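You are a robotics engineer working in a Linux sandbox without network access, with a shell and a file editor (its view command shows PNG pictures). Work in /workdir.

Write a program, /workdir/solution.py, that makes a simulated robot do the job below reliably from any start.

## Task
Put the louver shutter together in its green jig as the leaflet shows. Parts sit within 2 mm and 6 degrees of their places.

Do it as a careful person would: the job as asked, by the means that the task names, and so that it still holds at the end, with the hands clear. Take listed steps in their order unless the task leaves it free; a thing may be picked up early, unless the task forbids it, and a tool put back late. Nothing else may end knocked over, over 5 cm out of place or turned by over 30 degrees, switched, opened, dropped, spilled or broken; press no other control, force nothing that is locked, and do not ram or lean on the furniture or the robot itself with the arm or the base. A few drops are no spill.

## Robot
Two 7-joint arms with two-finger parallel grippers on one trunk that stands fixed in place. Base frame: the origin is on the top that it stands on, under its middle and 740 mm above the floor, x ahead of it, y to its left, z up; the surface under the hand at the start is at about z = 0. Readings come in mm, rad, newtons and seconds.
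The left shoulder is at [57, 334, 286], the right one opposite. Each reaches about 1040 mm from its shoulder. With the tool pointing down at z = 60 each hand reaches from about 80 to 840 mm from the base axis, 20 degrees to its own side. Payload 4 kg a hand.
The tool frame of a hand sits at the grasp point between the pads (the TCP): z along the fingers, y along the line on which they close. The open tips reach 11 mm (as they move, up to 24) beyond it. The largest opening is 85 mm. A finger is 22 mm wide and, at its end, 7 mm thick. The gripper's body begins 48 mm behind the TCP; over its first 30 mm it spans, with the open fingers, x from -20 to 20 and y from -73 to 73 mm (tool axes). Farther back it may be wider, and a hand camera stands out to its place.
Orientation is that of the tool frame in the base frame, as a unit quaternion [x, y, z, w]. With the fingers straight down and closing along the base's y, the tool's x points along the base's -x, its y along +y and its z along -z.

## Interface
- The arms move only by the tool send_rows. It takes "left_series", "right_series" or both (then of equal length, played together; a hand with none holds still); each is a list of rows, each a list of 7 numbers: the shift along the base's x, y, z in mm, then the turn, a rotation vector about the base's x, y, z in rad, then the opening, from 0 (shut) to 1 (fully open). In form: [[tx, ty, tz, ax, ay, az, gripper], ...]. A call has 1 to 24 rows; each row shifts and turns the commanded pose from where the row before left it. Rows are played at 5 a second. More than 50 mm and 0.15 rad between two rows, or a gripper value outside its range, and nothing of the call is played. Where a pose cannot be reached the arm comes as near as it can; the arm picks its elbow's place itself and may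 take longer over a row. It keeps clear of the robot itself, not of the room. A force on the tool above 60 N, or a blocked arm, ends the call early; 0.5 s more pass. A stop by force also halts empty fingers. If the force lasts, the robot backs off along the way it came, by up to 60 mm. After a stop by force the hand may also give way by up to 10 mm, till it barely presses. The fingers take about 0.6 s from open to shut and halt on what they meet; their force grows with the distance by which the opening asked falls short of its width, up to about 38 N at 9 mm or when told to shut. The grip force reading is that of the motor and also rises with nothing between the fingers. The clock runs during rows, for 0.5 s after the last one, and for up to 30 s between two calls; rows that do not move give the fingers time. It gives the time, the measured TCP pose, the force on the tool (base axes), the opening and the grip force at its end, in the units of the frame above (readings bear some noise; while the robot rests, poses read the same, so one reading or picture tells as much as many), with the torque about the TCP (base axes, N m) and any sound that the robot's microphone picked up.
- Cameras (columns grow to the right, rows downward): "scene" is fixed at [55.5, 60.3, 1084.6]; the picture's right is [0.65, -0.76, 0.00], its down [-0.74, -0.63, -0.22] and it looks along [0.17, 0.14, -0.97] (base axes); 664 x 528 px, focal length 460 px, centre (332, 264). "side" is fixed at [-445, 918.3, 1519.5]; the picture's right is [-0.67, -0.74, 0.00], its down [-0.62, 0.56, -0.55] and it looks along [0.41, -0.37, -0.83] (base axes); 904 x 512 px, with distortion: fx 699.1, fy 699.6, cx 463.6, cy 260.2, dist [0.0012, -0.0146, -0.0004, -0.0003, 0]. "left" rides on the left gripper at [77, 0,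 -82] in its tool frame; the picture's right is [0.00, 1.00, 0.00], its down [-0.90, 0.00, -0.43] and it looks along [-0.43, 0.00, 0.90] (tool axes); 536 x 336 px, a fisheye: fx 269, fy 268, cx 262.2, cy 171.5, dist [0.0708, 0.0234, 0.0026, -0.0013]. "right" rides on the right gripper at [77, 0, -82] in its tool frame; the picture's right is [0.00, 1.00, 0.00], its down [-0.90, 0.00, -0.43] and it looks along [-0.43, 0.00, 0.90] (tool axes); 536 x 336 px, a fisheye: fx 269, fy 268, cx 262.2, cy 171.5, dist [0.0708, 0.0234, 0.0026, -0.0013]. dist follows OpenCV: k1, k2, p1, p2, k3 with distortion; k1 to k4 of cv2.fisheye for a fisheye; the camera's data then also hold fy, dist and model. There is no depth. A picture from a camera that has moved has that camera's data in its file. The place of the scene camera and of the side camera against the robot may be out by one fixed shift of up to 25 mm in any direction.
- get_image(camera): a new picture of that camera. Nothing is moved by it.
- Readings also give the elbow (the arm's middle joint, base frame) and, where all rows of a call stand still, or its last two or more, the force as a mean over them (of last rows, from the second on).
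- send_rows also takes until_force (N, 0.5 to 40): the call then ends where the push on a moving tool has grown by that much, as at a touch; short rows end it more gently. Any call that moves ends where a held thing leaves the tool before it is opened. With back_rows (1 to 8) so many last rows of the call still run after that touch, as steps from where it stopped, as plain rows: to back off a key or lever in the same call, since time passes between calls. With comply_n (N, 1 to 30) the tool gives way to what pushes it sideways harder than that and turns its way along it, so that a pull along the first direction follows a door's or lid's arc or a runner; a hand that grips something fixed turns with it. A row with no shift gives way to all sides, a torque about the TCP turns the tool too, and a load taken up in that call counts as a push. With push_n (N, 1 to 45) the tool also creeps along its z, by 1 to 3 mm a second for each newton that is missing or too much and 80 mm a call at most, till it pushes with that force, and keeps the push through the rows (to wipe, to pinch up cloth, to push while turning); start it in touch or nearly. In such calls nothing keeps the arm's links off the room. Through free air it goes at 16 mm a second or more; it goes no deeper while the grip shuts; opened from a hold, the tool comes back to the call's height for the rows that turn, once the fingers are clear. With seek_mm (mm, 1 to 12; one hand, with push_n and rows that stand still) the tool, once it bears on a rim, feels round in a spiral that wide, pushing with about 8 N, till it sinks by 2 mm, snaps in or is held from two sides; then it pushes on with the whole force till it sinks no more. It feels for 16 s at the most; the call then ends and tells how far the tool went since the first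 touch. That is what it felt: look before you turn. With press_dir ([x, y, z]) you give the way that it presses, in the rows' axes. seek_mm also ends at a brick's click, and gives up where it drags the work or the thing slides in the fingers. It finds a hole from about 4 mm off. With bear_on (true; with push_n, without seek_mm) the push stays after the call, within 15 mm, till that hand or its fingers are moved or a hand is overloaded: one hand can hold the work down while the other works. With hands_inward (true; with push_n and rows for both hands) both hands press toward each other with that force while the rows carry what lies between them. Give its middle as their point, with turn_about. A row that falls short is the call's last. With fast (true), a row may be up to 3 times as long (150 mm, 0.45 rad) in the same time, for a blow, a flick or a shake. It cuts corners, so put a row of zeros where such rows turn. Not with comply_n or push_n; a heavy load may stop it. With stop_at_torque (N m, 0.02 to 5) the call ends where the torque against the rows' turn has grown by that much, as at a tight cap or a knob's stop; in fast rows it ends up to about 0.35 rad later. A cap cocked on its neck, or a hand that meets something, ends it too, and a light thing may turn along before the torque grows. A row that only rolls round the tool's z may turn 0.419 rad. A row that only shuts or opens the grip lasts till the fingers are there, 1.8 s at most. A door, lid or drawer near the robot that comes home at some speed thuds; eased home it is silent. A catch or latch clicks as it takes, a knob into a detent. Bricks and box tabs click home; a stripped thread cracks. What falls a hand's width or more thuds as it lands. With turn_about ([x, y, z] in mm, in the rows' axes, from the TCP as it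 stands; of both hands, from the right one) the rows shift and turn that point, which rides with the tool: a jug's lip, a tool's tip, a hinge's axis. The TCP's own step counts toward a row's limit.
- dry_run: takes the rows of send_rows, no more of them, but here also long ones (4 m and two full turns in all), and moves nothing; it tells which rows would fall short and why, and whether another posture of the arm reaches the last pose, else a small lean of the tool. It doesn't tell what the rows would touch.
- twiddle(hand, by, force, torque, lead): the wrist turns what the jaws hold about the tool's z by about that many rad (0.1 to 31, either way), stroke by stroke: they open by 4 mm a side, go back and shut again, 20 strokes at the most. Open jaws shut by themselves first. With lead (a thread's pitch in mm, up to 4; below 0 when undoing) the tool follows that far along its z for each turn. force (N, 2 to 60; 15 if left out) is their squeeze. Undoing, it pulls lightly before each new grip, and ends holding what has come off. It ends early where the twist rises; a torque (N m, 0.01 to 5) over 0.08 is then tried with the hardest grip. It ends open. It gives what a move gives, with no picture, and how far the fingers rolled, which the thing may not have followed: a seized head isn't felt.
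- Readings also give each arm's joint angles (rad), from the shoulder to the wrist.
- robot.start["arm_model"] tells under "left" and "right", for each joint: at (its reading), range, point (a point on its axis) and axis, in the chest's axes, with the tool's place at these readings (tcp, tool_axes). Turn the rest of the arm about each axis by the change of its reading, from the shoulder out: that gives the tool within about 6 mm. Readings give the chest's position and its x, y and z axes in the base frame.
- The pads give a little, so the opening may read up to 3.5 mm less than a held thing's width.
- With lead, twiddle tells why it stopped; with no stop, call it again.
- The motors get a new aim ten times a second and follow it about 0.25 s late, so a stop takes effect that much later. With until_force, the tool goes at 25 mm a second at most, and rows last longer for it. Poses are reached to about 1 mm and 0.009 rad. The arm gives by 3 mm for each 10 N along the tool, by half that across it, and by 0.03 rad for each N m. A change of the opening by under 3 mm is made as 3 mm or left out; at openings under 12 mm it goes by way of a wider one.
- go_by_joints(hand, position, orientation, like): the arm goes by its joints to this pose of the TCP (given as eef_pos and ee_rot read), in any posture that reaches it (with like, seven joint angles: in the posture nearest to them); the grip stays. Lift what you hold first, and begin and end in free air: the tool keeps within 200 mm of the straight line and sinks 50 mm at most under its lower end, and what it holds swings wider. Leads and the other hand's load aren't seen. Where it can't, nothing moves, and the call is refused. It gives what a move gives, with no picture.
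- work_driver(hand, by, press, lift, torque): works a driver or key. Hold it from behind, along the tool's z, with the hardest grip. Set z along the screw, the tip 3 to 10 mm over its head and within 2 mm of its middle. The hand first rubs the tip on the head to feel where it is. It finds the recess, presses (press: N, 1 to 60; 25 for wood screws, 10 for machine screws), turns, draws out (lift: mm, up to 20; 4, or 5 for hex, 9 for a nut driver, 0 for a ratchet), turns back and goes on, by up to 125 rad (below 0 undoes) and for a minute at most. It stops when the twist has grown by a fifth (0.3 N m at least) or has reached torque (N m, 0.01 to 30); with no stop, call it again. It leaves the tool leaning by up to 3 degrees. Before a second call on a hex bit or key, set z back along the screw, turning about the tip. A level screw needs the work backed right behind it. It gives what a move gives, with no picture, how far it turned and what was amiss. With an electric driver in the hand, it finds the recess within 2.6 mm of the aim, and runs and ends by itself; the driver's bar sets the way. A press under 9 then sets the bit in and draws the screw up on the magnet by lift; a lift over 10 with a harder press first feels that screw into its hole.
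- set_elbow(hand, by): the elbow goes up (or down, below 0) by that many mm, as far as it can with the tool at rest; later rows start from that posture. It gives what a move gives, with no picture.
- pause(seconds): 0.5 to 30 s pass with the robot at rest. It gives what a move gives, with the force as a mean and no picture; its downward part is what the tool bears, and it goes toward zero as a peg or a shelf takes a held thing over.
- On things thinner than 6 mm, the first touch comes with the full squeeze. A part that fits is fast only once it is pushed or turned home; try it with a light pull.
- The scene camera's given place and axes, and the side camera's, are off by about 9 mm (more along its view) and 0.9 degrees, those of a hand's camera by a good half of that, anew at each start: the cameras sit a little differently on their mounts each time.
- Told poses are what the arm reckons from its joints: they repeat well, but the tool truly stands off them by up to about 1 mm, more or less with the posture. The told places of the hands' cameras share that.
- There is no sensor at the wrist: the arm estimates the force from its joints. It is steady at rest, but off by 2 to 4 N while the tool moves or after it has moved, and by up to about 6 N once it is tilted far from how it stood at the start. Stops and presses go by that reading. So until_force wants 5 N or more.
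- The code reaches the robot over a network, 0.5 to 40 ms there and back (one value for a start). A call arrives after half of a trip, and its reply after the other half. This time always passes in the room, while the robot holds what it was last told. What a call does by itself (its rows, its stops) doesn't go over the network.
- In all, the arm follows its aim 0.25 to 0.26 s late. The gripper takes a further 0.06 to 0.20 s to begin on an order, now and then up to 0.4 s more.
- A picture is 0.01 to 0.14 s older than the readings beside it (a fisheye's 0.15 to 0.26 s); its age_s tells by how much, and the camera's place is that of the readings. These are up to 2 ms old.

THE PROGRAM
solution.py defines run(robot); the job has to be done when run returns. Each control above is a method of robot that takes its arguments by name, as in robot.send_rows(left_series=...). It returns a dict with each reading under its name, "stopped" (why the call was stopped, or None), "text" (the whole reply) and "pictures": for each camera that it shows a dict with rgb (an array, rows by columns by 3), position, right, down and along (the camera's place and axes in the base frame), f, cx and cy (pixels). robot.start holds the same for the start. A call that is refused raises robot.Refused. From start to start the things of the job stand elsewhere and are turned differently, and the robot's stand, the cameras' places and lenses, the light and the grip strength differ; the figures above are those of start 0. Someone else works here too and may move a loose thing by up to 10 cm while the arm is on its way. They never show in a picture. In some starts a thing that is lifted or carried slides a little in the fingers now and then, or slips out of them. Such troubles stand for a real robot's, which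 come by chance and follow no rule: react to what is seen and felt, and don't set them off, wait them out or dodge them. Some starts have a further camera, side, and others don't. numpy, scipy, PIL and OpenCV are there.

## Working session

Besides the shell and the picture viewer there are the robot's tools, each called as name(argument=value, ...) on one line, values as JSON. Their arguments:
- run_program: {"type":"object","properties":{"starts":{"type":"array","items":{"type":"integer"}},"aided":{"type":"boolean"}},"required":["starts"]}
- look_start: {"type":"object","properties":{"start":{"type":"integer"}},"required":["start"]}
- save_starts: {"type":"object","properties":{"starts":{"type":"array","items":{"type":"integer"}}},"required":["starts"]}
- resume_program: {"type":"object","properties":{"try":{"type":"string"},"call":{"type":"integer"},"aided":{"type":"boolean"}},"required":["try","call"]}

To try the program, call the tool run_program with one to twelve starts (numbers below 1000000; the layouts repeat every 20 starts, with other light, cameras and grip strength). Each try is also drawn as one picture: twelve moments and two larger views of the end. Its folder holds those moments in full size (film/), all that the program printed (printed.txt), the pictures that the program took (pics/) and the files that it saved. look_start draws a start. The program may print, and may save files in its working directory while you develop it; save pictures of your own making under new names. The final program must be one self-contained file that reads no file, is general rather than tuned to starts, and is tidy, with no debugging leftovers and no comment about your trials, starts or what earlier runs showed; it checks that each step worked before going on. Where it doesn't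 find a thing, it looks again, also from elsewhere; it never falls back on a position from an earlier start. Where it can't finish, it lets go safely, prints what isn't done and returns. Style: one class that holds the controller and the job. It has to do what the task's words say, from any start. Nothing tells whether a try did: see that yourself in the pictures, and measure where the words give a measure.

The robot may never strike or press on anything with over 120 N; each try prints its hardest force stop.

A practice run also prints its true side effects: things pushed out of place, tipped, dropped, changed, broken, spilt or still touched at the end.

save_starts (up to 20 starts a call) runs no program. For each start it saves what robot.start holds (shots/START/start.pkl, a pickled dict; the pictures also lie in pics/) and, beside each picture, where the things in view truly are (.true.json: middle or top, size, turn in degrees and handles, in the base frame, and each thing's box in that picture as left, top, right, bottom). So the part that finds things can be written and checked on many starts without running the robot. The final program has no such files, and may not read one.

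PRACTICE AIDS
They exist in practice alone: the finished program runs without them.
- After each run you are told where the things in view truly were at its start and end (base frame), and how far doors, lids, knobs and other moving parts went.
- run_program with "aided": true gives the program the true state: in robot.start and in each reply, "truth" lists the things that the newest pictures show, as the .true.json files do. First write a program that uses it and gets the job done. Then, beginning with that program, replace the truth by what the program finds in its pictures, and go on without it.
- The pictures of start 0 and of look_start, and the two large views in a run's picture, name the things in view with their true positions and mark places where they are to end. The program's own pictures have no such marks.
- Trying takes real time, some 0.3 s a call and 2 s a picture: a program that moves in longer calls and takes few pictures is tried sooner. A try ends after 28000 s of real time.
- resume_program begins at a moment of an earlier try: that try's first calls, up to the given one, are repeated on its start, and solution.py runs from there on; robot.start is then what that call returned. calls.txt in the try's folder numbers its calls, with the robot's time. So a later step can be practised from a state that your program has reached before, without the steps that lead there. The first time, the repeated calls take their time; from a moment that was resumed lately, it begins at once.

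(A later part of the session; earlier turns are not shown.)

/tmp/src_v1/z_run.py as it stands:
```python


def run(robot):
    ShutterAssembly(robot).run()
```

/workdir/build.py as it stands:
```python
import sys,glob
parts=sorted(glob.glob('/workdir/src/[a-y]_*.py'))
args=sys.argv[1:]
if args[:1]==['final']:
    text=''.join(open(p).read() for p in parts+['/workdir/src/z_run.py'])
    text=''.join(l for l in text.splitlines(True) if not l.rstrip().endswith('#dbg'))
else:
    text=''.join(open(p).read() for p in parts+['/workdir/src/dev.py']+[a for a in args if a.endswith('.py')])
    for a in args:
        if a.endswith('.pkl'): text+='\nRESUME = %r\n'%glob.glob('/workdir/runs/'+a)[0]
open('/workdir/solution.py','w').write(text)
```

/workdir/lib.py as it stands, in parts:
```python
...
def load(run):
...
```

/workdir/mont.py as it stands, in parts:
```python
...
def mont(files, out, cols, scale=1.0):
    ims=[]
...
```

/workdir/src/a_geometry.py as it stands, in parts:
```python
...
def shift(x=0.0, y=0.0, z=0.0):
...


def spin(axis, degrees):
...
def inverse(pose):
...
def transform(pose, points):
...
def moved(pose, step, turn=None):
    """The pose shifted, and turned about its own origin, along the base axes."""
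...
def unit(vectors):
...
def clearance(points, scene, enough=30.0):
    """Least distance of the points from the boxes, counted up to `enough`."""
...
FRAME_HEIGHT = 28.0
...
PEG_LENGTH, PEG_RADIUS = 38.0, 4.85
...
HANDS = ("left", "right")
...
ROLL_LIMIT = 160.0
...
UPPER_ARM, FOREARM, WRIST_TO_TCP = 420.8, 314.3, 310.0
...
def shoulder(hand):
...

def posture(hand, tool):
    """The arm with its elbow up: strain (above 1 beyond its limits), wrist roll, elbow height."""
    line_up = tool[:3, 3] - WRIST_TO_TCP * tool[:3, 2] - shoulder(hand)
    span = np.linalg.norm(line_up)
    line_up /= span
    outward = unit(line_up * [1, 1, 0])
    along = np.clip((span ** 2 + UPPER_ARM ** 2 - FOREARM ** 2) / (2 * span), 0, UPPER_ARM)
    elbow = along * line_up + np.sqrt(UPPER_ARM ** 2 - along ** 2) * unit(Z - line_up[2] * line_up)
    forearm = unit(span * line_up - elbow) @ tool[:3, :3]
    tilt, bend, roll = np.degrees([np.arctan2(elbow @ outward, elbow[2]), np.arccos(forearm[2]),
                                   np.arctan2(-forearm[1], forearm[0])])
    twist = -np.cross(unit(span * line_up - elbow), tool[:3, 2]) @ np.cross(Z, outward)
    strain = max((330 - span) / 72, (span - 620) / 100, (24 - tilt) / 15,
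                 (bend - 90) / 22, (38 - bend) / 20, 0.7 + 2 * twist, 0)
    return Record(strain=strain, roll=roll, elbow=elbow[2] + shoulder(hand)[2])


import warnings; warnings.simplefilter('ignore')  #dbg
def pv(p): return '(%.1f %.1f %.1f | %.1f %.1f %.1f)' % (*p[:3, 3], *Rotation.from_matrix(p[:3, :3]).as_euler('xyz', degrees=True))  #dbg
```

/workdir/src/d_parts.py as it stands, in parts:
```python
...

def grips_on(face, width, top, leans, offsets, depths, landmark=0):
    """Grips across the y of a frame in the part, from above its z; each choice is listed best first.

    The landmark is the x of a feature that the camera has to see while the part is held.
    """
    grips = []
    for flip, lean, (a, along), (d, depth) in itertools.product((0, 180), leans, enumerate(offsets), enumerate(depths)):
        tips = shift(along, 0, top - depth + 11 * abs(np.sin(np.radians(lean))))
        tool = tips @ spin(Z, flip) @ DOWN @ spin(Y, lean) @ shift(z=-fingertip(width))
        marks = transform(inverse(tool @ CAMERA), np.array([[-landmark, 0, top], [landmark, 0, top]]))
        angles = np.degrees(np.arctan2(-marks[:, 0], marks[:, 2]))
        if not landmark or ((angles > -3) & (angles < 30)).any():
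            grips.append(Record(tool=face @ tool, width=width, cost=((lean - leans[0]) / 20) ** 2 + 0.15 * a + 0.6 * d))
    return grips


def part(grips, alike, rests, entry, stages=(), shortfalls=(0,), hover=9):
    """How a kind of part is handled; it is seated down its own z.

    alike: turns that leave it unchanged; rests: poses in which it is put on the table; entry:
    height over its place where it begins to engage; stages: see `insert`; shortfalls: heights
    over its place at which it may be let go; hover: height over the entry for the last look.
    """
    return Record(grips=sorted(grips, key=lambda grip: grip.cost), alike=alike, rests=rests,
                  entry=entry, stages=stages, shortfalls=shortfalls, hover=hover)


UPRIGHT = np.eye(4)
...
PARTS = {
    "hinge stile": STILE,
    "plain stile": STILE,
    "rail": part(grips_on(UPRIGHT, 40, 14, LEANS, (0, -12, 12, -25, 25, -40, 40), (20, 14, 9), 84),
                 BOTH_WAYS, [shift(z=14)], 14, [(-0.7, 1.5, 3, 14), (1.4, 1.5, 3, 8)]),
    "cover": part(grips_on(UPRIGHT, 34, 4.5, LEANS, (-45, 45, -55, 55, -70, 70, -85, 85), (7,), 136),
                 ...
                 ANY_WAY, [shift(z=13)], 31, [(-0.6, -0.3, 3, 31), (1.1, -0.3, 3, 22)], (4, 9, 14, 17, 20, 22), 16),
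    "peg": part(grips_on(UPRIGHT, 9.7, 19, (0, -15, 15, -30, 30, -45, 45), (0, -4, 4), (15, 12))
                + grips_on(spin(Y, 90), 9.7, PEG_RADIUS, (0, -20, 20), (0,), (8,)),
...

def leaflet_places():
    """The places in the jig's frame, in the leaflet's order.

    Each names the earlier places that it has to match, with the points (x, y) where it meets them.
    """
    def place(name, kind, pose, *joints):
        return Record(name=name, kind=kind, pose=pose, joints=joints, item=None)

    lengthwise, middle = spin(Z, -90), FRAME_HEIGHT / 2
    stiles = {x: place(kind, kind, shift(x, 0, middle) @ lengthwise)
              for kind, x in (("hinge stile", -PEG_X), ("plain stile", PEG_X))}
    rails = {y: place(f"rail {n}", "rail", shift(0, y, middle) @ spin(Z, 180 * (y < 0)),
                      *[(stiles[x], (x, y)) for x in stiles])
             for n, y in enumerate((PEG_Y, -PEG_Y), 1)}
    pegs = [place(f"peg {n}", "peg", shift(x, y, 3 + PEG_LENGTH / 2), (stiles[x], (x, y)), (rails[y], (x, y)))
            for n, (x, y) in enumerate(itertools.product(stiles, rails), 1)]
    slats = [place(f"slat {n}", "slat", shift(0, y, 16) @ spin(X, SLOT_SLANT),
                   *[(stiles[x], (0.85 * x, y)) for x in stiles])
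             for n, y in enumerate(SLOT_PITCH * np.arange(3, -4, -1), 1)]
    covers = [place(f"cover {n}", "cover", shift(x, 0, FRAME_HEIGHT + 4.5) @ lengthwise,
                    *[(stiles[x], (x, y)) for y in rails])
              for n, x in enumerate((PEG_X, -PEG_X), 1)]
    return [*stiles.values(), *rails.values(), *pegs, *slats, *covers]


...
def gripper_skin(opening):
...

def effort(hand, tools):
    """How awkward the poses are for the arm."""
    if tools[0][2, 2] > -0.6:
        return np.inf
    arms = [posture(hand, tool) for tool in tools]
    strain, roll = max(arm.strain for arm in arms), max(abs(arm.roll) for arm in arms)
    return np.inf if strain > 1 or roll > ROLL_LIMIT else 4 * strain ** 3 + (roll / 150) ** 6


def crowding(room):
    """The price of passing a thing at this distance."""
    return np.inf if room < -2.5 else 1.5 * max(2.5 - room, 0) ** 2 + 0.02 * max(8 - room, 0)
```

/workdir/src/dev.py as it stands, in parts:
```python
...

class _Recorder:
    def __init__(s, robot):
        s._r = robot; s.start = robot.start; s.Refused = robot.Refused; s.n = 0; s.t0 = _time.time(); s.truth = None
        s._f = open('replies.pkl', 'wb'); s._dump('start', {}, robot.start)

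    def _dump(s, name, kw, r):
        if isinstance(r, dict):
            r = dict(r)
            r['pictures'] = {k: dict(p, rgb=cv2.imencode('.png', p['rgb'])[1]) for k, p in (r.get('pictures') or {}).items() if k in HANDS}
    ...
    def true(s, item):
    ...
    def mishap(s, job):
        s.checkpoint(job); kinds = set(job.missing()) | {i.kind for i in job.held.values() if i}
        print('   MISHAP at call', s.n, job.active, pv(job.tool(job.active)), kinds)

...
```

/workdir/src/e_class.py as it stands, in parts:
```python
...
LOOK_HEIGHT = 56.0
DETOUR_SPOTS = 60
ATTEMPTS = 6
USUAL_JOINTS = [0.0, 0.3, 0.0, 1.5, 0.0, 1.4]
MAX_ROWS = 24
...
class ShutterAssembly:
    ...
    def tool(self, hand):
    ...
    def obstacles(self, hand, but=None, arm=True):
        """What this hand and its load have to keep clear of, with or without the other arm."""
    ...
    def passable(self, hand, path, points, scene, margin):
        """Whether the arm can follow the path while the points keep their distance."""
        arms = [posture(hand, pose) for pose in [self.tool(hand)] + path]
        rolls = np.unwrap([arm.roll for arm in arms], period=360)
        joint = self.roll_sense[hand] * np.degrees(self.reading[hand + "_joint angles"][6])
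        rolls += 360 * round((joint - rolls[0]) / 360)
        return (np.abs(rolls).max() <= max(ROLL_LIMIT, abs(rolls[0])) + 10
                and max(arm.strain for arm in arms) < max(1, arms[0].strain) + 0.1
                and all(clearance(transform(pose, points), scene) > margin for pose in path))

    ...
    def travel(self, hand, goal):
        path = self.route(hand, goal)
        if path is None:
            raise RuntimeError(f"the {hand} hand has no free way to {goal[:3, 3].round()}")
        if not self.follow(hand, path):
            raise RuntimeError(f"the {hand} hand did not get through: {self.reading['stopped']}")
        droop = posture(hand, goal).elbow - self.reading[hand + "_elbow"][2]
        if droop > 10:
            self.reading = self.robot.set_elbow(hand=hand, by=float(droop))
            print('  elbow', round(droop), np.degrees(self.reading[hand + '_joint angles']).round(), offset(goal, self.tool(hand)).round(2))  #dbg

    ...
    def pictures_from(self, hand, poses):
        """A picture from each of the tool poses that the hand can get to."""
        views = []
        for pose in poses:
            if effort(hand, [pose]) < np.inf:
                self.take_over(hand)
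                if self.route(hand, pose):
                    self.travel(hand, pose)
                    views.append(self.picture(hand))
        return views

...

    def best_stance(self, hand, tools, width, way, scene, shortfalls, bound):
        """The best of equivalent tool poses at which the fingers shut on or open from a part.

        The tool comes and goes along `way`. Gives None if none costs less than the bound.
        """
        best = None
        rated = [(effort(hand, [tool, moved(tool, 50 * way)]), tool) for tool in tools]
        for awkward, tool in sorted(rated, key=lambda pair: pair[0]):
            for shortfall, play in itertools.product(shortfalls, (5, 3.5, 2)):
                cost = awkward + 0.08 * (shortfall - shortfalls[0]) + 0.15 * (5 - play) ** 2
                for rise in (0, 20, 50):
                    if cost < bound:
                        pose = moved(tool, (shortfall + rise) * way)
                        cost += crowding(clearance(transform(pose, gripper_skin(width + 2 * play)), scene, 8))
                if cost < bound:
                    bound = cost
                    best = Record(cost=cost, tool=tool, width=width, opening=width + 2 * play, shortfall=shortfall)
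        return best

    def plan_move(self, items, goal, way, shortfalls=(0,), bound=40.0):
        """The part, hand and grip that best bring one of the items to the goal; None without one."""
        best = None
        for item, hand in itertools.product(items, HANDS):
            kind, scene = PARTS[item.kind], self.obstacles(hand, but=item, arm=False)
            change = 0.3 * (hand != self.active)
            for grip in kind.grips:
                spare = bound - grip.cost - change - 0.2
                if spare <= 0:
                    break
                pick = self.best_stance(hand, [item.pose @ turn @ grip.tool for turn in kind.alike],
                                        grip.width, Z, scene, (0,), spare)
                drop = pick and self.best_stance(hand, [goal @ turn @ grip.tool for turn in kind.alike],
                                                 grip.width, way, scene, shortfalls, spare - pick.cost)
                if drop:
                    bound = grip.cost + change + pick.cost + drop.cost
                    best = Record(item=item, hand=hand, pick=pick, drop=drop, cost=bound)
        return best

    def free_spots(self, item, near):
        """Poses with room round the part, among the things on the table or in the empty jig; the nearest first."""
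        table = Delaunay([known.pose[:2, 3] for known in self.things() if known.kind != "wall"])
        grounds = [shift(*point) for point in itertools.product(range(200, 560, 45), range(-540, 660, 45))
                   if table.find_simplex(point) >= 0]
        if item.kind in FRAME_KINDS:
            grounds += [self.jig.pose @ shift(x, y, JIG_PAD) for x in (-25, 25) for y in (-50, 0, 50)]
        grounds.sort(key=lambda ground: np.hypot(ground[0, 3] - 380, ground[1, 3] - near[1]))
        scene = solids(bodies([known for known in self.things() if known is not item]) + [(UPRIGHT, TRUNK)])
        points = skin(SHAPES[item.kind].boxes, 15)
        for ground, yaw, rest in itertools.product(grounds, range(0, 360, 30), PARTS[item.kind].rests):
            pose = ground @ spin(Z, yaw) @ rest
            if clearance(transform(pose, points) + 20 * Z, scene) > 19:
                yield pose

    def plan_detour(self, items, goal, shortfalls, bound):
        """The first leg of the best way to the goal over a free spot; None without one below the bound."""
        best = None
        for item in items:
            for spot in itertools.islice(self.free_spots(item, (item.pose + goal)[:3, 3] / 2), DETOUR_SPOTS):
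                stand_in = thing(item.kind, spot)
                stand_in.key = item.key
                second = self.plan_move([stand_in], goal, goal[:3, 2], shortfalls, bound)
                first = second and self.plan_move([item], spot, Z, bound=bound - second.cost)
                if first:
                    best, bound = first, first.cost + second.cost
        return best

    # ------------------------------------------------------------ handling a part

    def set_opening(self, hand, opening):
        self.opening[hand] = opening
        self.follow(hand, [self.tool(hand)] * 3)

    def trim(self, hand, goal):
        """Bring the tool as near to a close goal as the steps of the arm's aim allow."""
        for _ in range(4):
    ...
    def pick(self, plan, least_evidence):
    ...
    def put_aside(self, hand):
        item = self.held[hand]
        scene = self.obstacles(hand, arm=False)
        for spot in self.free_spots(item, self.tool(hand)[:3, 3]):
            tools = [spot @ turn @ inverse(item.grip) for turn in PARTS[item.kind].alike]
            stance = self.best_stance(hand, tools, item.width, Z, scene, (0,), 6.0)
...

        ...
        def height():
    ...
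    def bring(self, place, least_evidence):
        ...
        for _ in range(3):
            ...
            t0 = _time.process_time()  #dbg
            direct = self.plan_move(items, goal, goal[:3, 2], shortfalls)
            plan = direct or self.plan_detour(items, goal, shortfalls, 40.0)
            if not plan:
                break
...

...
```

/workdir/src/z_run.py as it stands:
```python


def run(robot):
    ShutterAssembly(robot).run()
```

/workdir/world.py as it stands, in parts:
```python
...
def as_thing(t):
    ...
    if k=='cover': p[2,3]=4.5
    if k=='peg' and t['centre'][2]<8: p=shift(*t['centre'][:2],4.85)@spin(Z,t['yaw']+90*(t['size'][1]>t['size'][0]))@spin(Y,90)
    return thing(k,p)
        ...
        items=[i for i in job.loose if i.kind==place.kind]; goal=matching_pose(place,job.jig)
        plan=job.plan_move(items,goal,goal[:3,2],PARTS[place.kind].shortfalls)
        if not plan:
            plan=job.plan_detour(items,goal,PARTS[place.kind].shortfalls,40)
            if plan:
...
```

```bash
cd /workdir && python3 - <<'E'
import cv2,json,glob,numpy as np
ims=[]
for s in (12,32,4,10):
  for f in sorted(glob.glob(f'shots/{s}/pics/*.true.json')):
    for t in json.load(open(f))['things']:
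        if 'peg' in t['name'] and t['tilt']>20:
            im=cv2.imread(f.replace('.true.json','.png')); b=t['box']; c=((b[0]+b[2])//2,(b[1]+b[3])//2)
            im=np.pad(im,((50,50),(50,50),(0,0)))[c[1]:c[1]+100,c[0]:c[0]+100]; im=cv2.resize(im,None,fx=3,fy=3,interpolation=cv2.INTER_CUBIC)
            cv2.putText(im,f'{s} '+f.split('_')[-1][:5],(3,20),0,.6,(255,255,255),2); ims.append(im); print(s,t['centre'],t['yaw'])
import mont; mont.mont(ims,'v/out.png',4)
E
```

```text
12 [469.0, 185.0, 5.0] 31.0
12 [469.0, 185.0, 5.0] 31.0
12 [469.0, 185.0, 5.0] 31.0
12 [469.0, 185.0, 5.0] 31.0
32 [469.0, 185.0, 5.0] 31.0
32 [469.0, 185.0, 5.0] 31.0
32 [469.0, 185.0, 5.0] 31.0
32 [469.0, 185.0, 5.0] 31.0
4 [430.0, 165.0, 5.0] -90.0
4 [430.0, 165.0, 5.0] -90.0
4 [430.0, 165.0, 5.0] -90.0Traceback (most recent call last):
  File "<stdin>", line 7, in <module>
KeyError: 'box'
```

View /workdir/v/out.png

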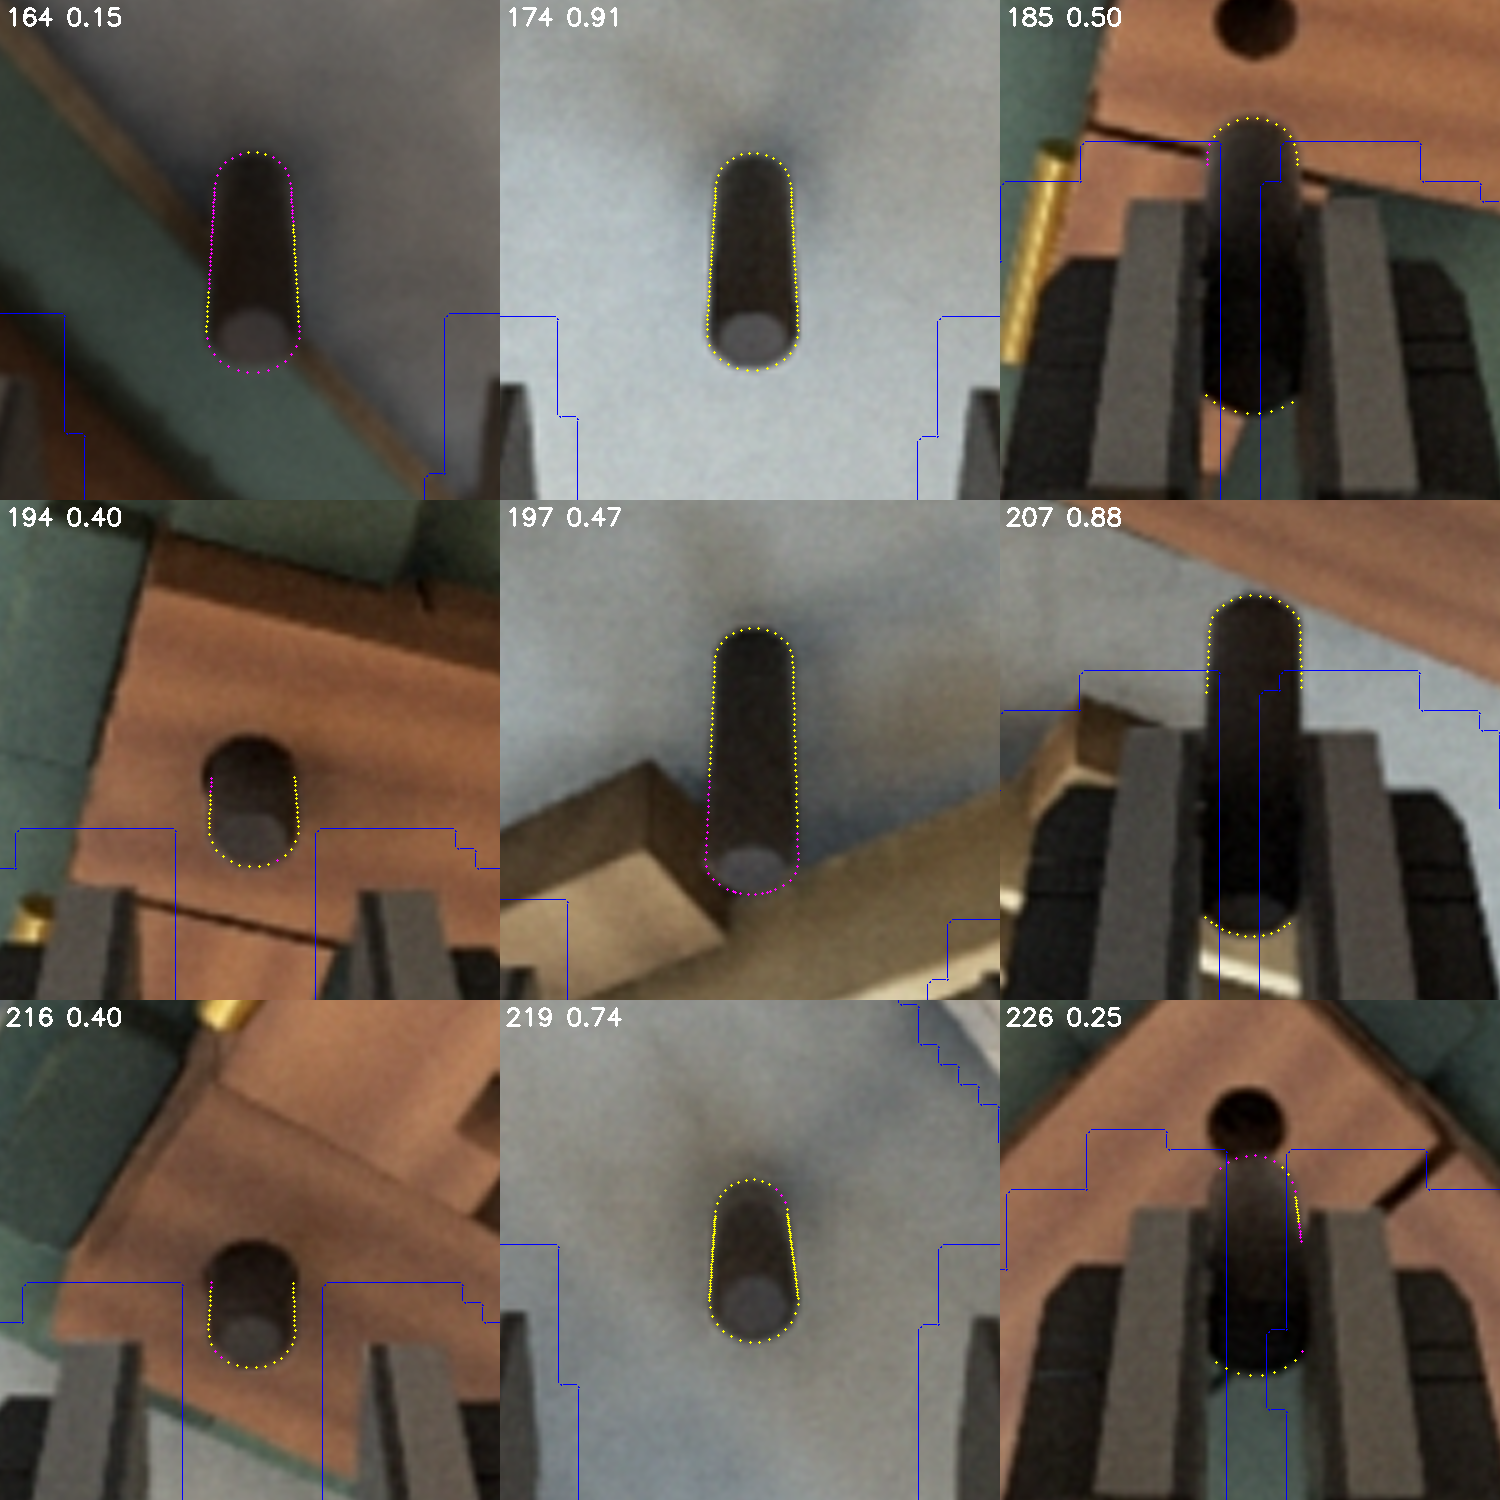

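```bash
cd /workdir && python3 - <<'E'
import cv2,json,glob,numpy as np
ims=[]
for s in (12,4,10):
  for f in sorted(glob.glob(f'shots/{s}/pics/*.true.json')):
    for t in json.load(open(f))['things']:
        if 'peg' in t['name'] and t['tilt']>20 and 'box' in t:
            im=cv2.imread(f.replace('.true.json','.png')); b=t['box']; c=((b[0]+b[2])//2,(b[1]+b[3])//2)
            im=np.pad(im,((40,40),(40,40),(0,0)))[c[1]:c[1]+80,c[0]:c[0]+80]; im=cv2.resize(im,None,fx=3,fy=3,interpolation=cv2.INTER_CUBIC)
            cv2.putText(im,f'{s} '+f.split('_')[-1][:5],(3,20),0,.6,(255,255,255),2); ims.append(im)
import mont; mont.mont(ims,'v/out.png',4)
E
```

```text
(no output)
```

View /workdir/v/out.png

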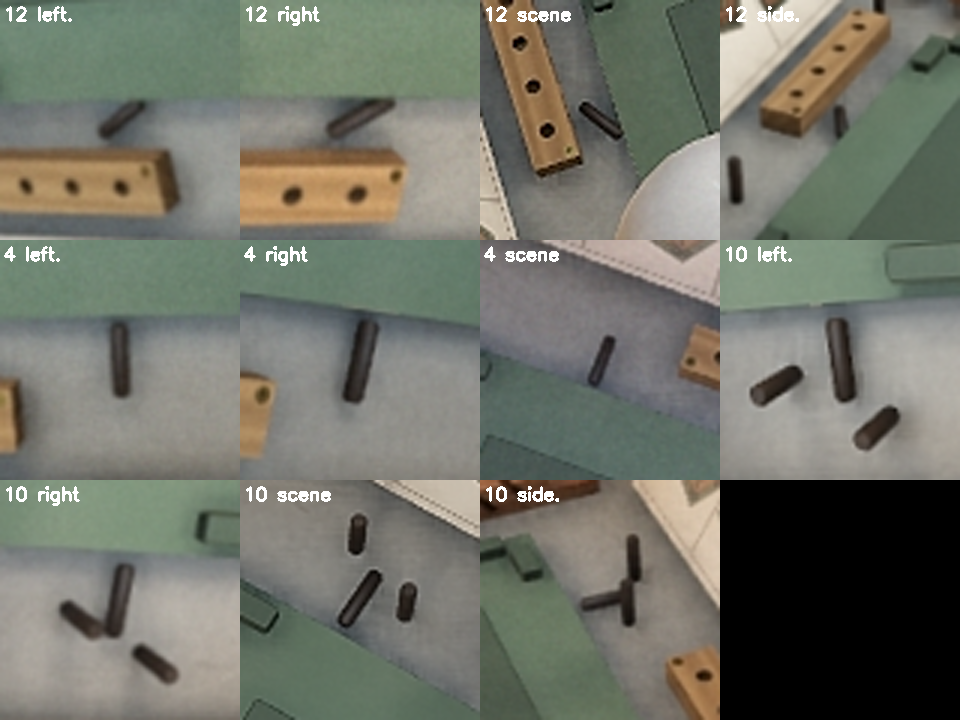

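```bash
cd /workdir && python3 - <<'E'
t=open('src/d_parts.py').read()
a=t.index('    "peg": part(');  b=t.index('def leaflet_places')
t=t[:a]+'''    "peg": part(peg_grips(), [spin(X, flip) @ spin(Z, yaw) for flip in (0, 180) for yaw in range(0, 360, 15)],
                [shift(z=19), shift(z=PEG_RADIUS) @ spin(Y, 90)], FRAME_HEIGHT - 3, (), (3, 6, 9), 30),
}


'''+t[b:]
t=t.replace('''def part(grips''','''def peg_grips():
    """Grips at a peg's end, and for a lying one also across its middle or from end to end."""
    grips = grips_on(UPRIGHT, 9.7, 19, (0, -15, 15, -30, 30, -45, 45), (0, -4, 4), (15, 12))
    grips += grips_on(spin(Y, 90), 9.7, PEG_RADIUS, (0,), (0, -8, 8, -14, 14), (8,))
    for skew in (0, -10, 10, -20, 20, -30, 30):
        span = np.abs(spin(Z, skew)[0, :2]) @ (PEG_LENGTH, 7)
        grips += grips_on(spin(Y, 90) @ spin(Z, 90 + skew), span, PEG_RADIUS, (0,), (0, -3, 3), (8,), cost=4)
    return grips


def part(grips''')
t=t.replace('offsets, depths, landmark=0):','offsets, depths, landmark=0, cost=0.0):')
t=t.replace('''            grips.append(Record(tool=face @ tool, width=width, cost=((lean - leans[0]) / 20) ** 2 + 0.15 * a + 0.6 * d))''','''            grips.append(Record(tool=face @ tool, width=width,
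                                cost=cost + ((lean - leans[0]) / 20) ** 2 + 0.15 * a + 0.6 * d))''')
open('src/d_parts.py','w').write(t)
t=open('world.py').read()
t=t.replace("spin(Z,t['yaw']+90*(t['size'][1]>t['size'][0]))","spin(Z,t['yaw']+90)")
open('world.py','w').write(t)
E
(N=8 OMP_NUM_THREADS=1 python3 world.py 4 10 > /tmp/w1 2>&1 & N=8 OMP_NUM_THREADS=1 python3 world.py 12 > /tmp/w2 2>&1; wait); cat /tmp/w1 /tmp/w2
```

```text
Still running in the background as job /tmp/bash_jobs.1000/f9b819da07d1 (pid 3779).
```

```bash
cd /workdir && kill -- -$(cat /tmp/bash_jobs.1000/f9b819da07d1/pid); cat /tmp/w1; python3 - <<'E'
def cut(path,a,b,new):
    t=open(path).read(); i=t.index(a); j=t.index(b,i) if b else len(t); open(path,'w').write(t[:i]+new+t[j:])
def sub(path,old,new):
    t=open(path).read(); assert old in t,(path,old); open(path,'w').write(t.replace(old,new))
cut('src/a_geometry.py','def posture(','import warnings','''def posture(hand, tools):
    """The arm with its elbow up at each tool pose: strain (above 1 beyond its limits), wrist roll, elbow height."""
    tools = np.reshape(tools, (-1, 4, 4))
    reach = tools[:, :3, 3] - WRIST_TO_TCP * tools[:, :3, 2] - shoulder(hand)
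    span, line_up, outward = np.linalg.norm(reach, axis=1), unit(reach), unit(reach * [1, 1, 0])
    along = np.clip((span ** 2 + UPPER_ARM ** 2 - FOREARM ** 2) / (2 * span), 0, UPPER_ARM)[:, None]
    elbow = along * line_up + np.sqrt(UPPER_ARM ** 2 - along ** 2) * unit(Z - line_up[:, 2:] * line_up)
    forearm = unit(reach - elbow)
    x, y, z = np.einsum("ni,nij->jn", forearm, tools[:, :3, :3])
    tilt, bend, roll = np.degrees([np.arctan2((elbow * outward).sum(1), elbow[:, 2]), np.arccos(z), np.arctan2(-y, x)])
    twist = (np.cross(tools[:, :3, 2], forearm) * np.cross(Z, outward)).sum(1)
    strain = np.max([(330 - span) / 72, (span - 620) / 100, (24 - tilt) / 15,
                     (bend - 90) / 22, (38 - bend) / 20, 0.7 + 2 * twist], axis=0, initial=0)
    return Record(strain=strain, roll=roll, elbow=elbow[:, 2] + shoulder(hand)[2])


''')
cut('src/d_parts.py','def effort(','def crowding','''def effort(hand, tools):
    """How awkward each of the tool poses is for the arm."""
    arm = posture(hand, tools)
    return np.where((arm.strain > 1) | (np.abs(arm.roll) > ROLL_LIMIT), np.inf,
                    4 * arm.strain ** 3 + (arm.roll / 150) ** 6)


''')
E='src/e_class.py'
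cut(E,'        arms = [posture(hand, pose) for pose','                and all(clearance','''        arm = posture(hand, [self.tool(hand)] + path)
        rolls = np.unwrap(arm.roll, period=360)
        joint = self.roll_sense[hand] * np.degrees(self.reading[hand + "_joint angles"][6])
        rolls += 360 * round((joint - rolls[0]) / 360)
        return (np.abs(rolls).max() <= max(ROLL_LIMIT, abs(rolls[0])) + 10
                and arm.strain.max() < max(1, arm.strain[0]) + 0.1
''')
sub(E,'posture(hand, goal).elbow -','posture(hand, goal).elbow[0] -')
sub(E,'effort(hand, [pose])','effort(hand, pose)')
cut(E,'    def best_stance(','    def free_spots(','''    def best_stance(self, hand, tools, width, way, scene, shortfalls, bound):
        """The best of equivalent tool poses at which the fingers shut on or open from a part.

        The tool comes and goes along `way`. Gives None if none costs less than the bound.
        """
        lowest = (tools[:, 2, :3] @ gripper_skin(width + 4).T).min(1) + tools[:, 2, 3]
        tools = tools[(lowest > 0) & (tools[:, 2, 2] < -0.6)]
        if not len(tools):
            return None
        best, efforts = None, np.maximum(effort(hand, tools), effort(hand, shift(*50 * way) @ tools))
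        for n, shortfall, play in itertools.product(np.argsort(efforts), shortfalls, (5, 3.5, 2)):
            cost = efforts[n] + 0.08 * (shortfall - shortfalls[0]) + 0.15 * (5 - play) ** 2
            for rise in (0, 20, 50):
                if cost < bound:
                    pose = moved(tools[n], (shortfall + rise) * way)
                    cost += crowding(clearance(transform(pose, gripper_skin(width + 2 * play)), scene, 8))
            if cost < bound:
                bound = cost
                best = Record(cost=cost, tool=tools[n], width=width, opening=width + 2 * play, shortfall=shortfall)
        return best

    def pick_options(self, items):
        """All ways to take hold of one of the items, the cheapest first."""
        options = []
        for item, hand in itertools.product(items, HANDS):
            kind, scene = PARTS[item.kind], self.obstacles(hand, but=item, arm=False)
            options += [Record(item=item, hand=hand, grip=grip, scene=scene, pick=None,
                               cost=grip.cost + 0.3 * (hand != self.active)) for grip in kind.grips]
        return sorted(options, key=lambda option: option.cost)

    def plan_move(self, options, goal, way, shortfalls=(0,), bound=WORST_PLAN):
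        """The option that best brings its part to the goal, with the stances at both ends; None without one."""
        best = None
        for option in options:
            spare, grip = bound - option.cost - 0.2, option.grip
            if spare <= 0:
                break
            tools = PARTS[option.item.kind].alike @ grip.tool
            if option.pick is None:
                option.pick = self.best_stance(option.hand, option.item.pose @ tools, grip.width, Z,
                                               option.scene, (0,), spare) or False
            drop = option.pick and self.best_stance(option.hand, goal @ tools, grip.width, way,
                                                    option.scene, shortfalls, spare - option.pick.cost)
            if drop:
                bound = option.cost + option.pick.cost + drop.cost
                best = Record(item=option.item, hand=option.hand, pick=option.pick, drop=drop, cost=bound)
        return best

''')
cut(E,'    def plan_detour(','    # ------------------------------------------------------------ handling','''    def plan_detour(self, item, goal, shortfalls):
        """The first leg of the best way to the goal over a free spot; None without one."""
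        best, bound, options = None, WORST_PLAN, self.pick_options([item])
        for spot in itertools.islice(self.free_spots(item, (item.pose + goal)[:3, 3] / 2), DETOUR_SPOTS):
            first = self.plan_move(options, spot, Z, bound=bound)
            if first:
                onward = self.pick_options([Record(**{**vars(item), "pose": spot})])
                second = self.plan_move(onward, goal, goal[:3, 2], shortfalls, bound - first.cost)
                if second:
                    best, bound = first, first.cost + second.cost
        return best

''')
sub(E,'''            direct = self.plan_move(items, goal, goal[:3, 2], shortfalls)
            plan = direct or self.plan_detour(items, goal, shortfalls, 40.0)
''','''            direct = self.plan_move(self.pick_options(items), goal, goal[:3, 2], shortfalls)
            plan = direct or next(filter(None, (self.plan_detour(item, goal, shortfalls) for item in items)), None)
''')
sub(E,'tools = [spot @ turn @ inverse(item.grip) for turn in PARTS[item.kind].alike]','tools = spot @ PARTS[item.kind].alike @ inverse(item.grip)')
sub(E,'DETOUR_SPOTS = 60\n','DETOUR_SPOTS = 60\nWORST_PLAN = 50.0\n')
sub('src/d_parts.py','alike=alike, rests','alike=np.array(alike), rests')
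sub('world.py','job.plan_move(items,','job.plan_move(job.pick_options(items),')
sub('world.py','job.plan_detour(items,goal,PARTS[place.kind].shortfalls,40)','job.plan_detour(items[0],goal,PARTS[place.kind].shortfalls)')
E
(N=8 OMP_NUM_THREADS=1 timeout 300 python3 world.py 4 10 0 > /tmp/w1 2>&1 & N=8 OMP_NUM_THREADS=1 timeout 300 python3 world.py 12 > /tmp/w2 2>&1; wait); cat /tmp/w1 /tmp/w2
```

```text
4 J[287 120] n17: hiR4 plL3 raR1 raR1 peR0 peL1 peL1 [L2 (380.0 -90.0 4.8 | -30.0 90.0 0.0)] peL9 308s
10 J[337  20] n17: hiR1 plL2 raR1 raR1 peR0 peL1 peL0 [L1 (515.0 90.0 4.9 | 90.0 90.0 0.0)] peL9 302s
4 J[287 120] n17: hiR4 plL3 raR1 raR1 peR0 peR1 peR1 [R2 (470.0 180.0 4.8 | -60.0 90.0 0.0)] peL10 24s
10 J[337  20] n17: hiR1 plL2 raR1 raR1 peR0 peL1 peL0 [L1 (515.0 90.0 4.9 | 90.0 90.0 0.0)] peL9 16s
0 J[237 220] n17: [L2 (262.0 220.0 28.4 | 0.0 0.0 -150.0)] hiR1 plL6 raL2 raL1 peR2 peR0 peR1 peR0 6s
12 J[337 220] n17: [L1 (312.0 220.0 28.4 | 0.0 0.0 150.0)] hiR0 plL2 raL0 raL1 peL1 peR1 peL1 [L5 (380.0 0.0 4.8 | -150.0 90.0 0.0)] peR9 11sbash: kill: (-3779) - No such process
```

```bash
cd /workdir && python3 - <<'E'
t=open('src/dev.py').read()
t=t.replace('''class _Recorder:''','''import builtins as _b
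_log = open('log.txt', 'w')


def print(*a):
    _b.print(*a, file=_log, flush=True)
    if not (str(a[0]).startswith('  ') or 'call' in a[1:2] or a[0] == 'jig'): _b.print(*a)


class _Recorder:''')
t=t.replace("print('   MISHAP at call', s.n,","print('MISHAP at call', s.n,")
open('src/dev.py','w').write(t)
E
python3 build.py
```

```text
(no output)
```

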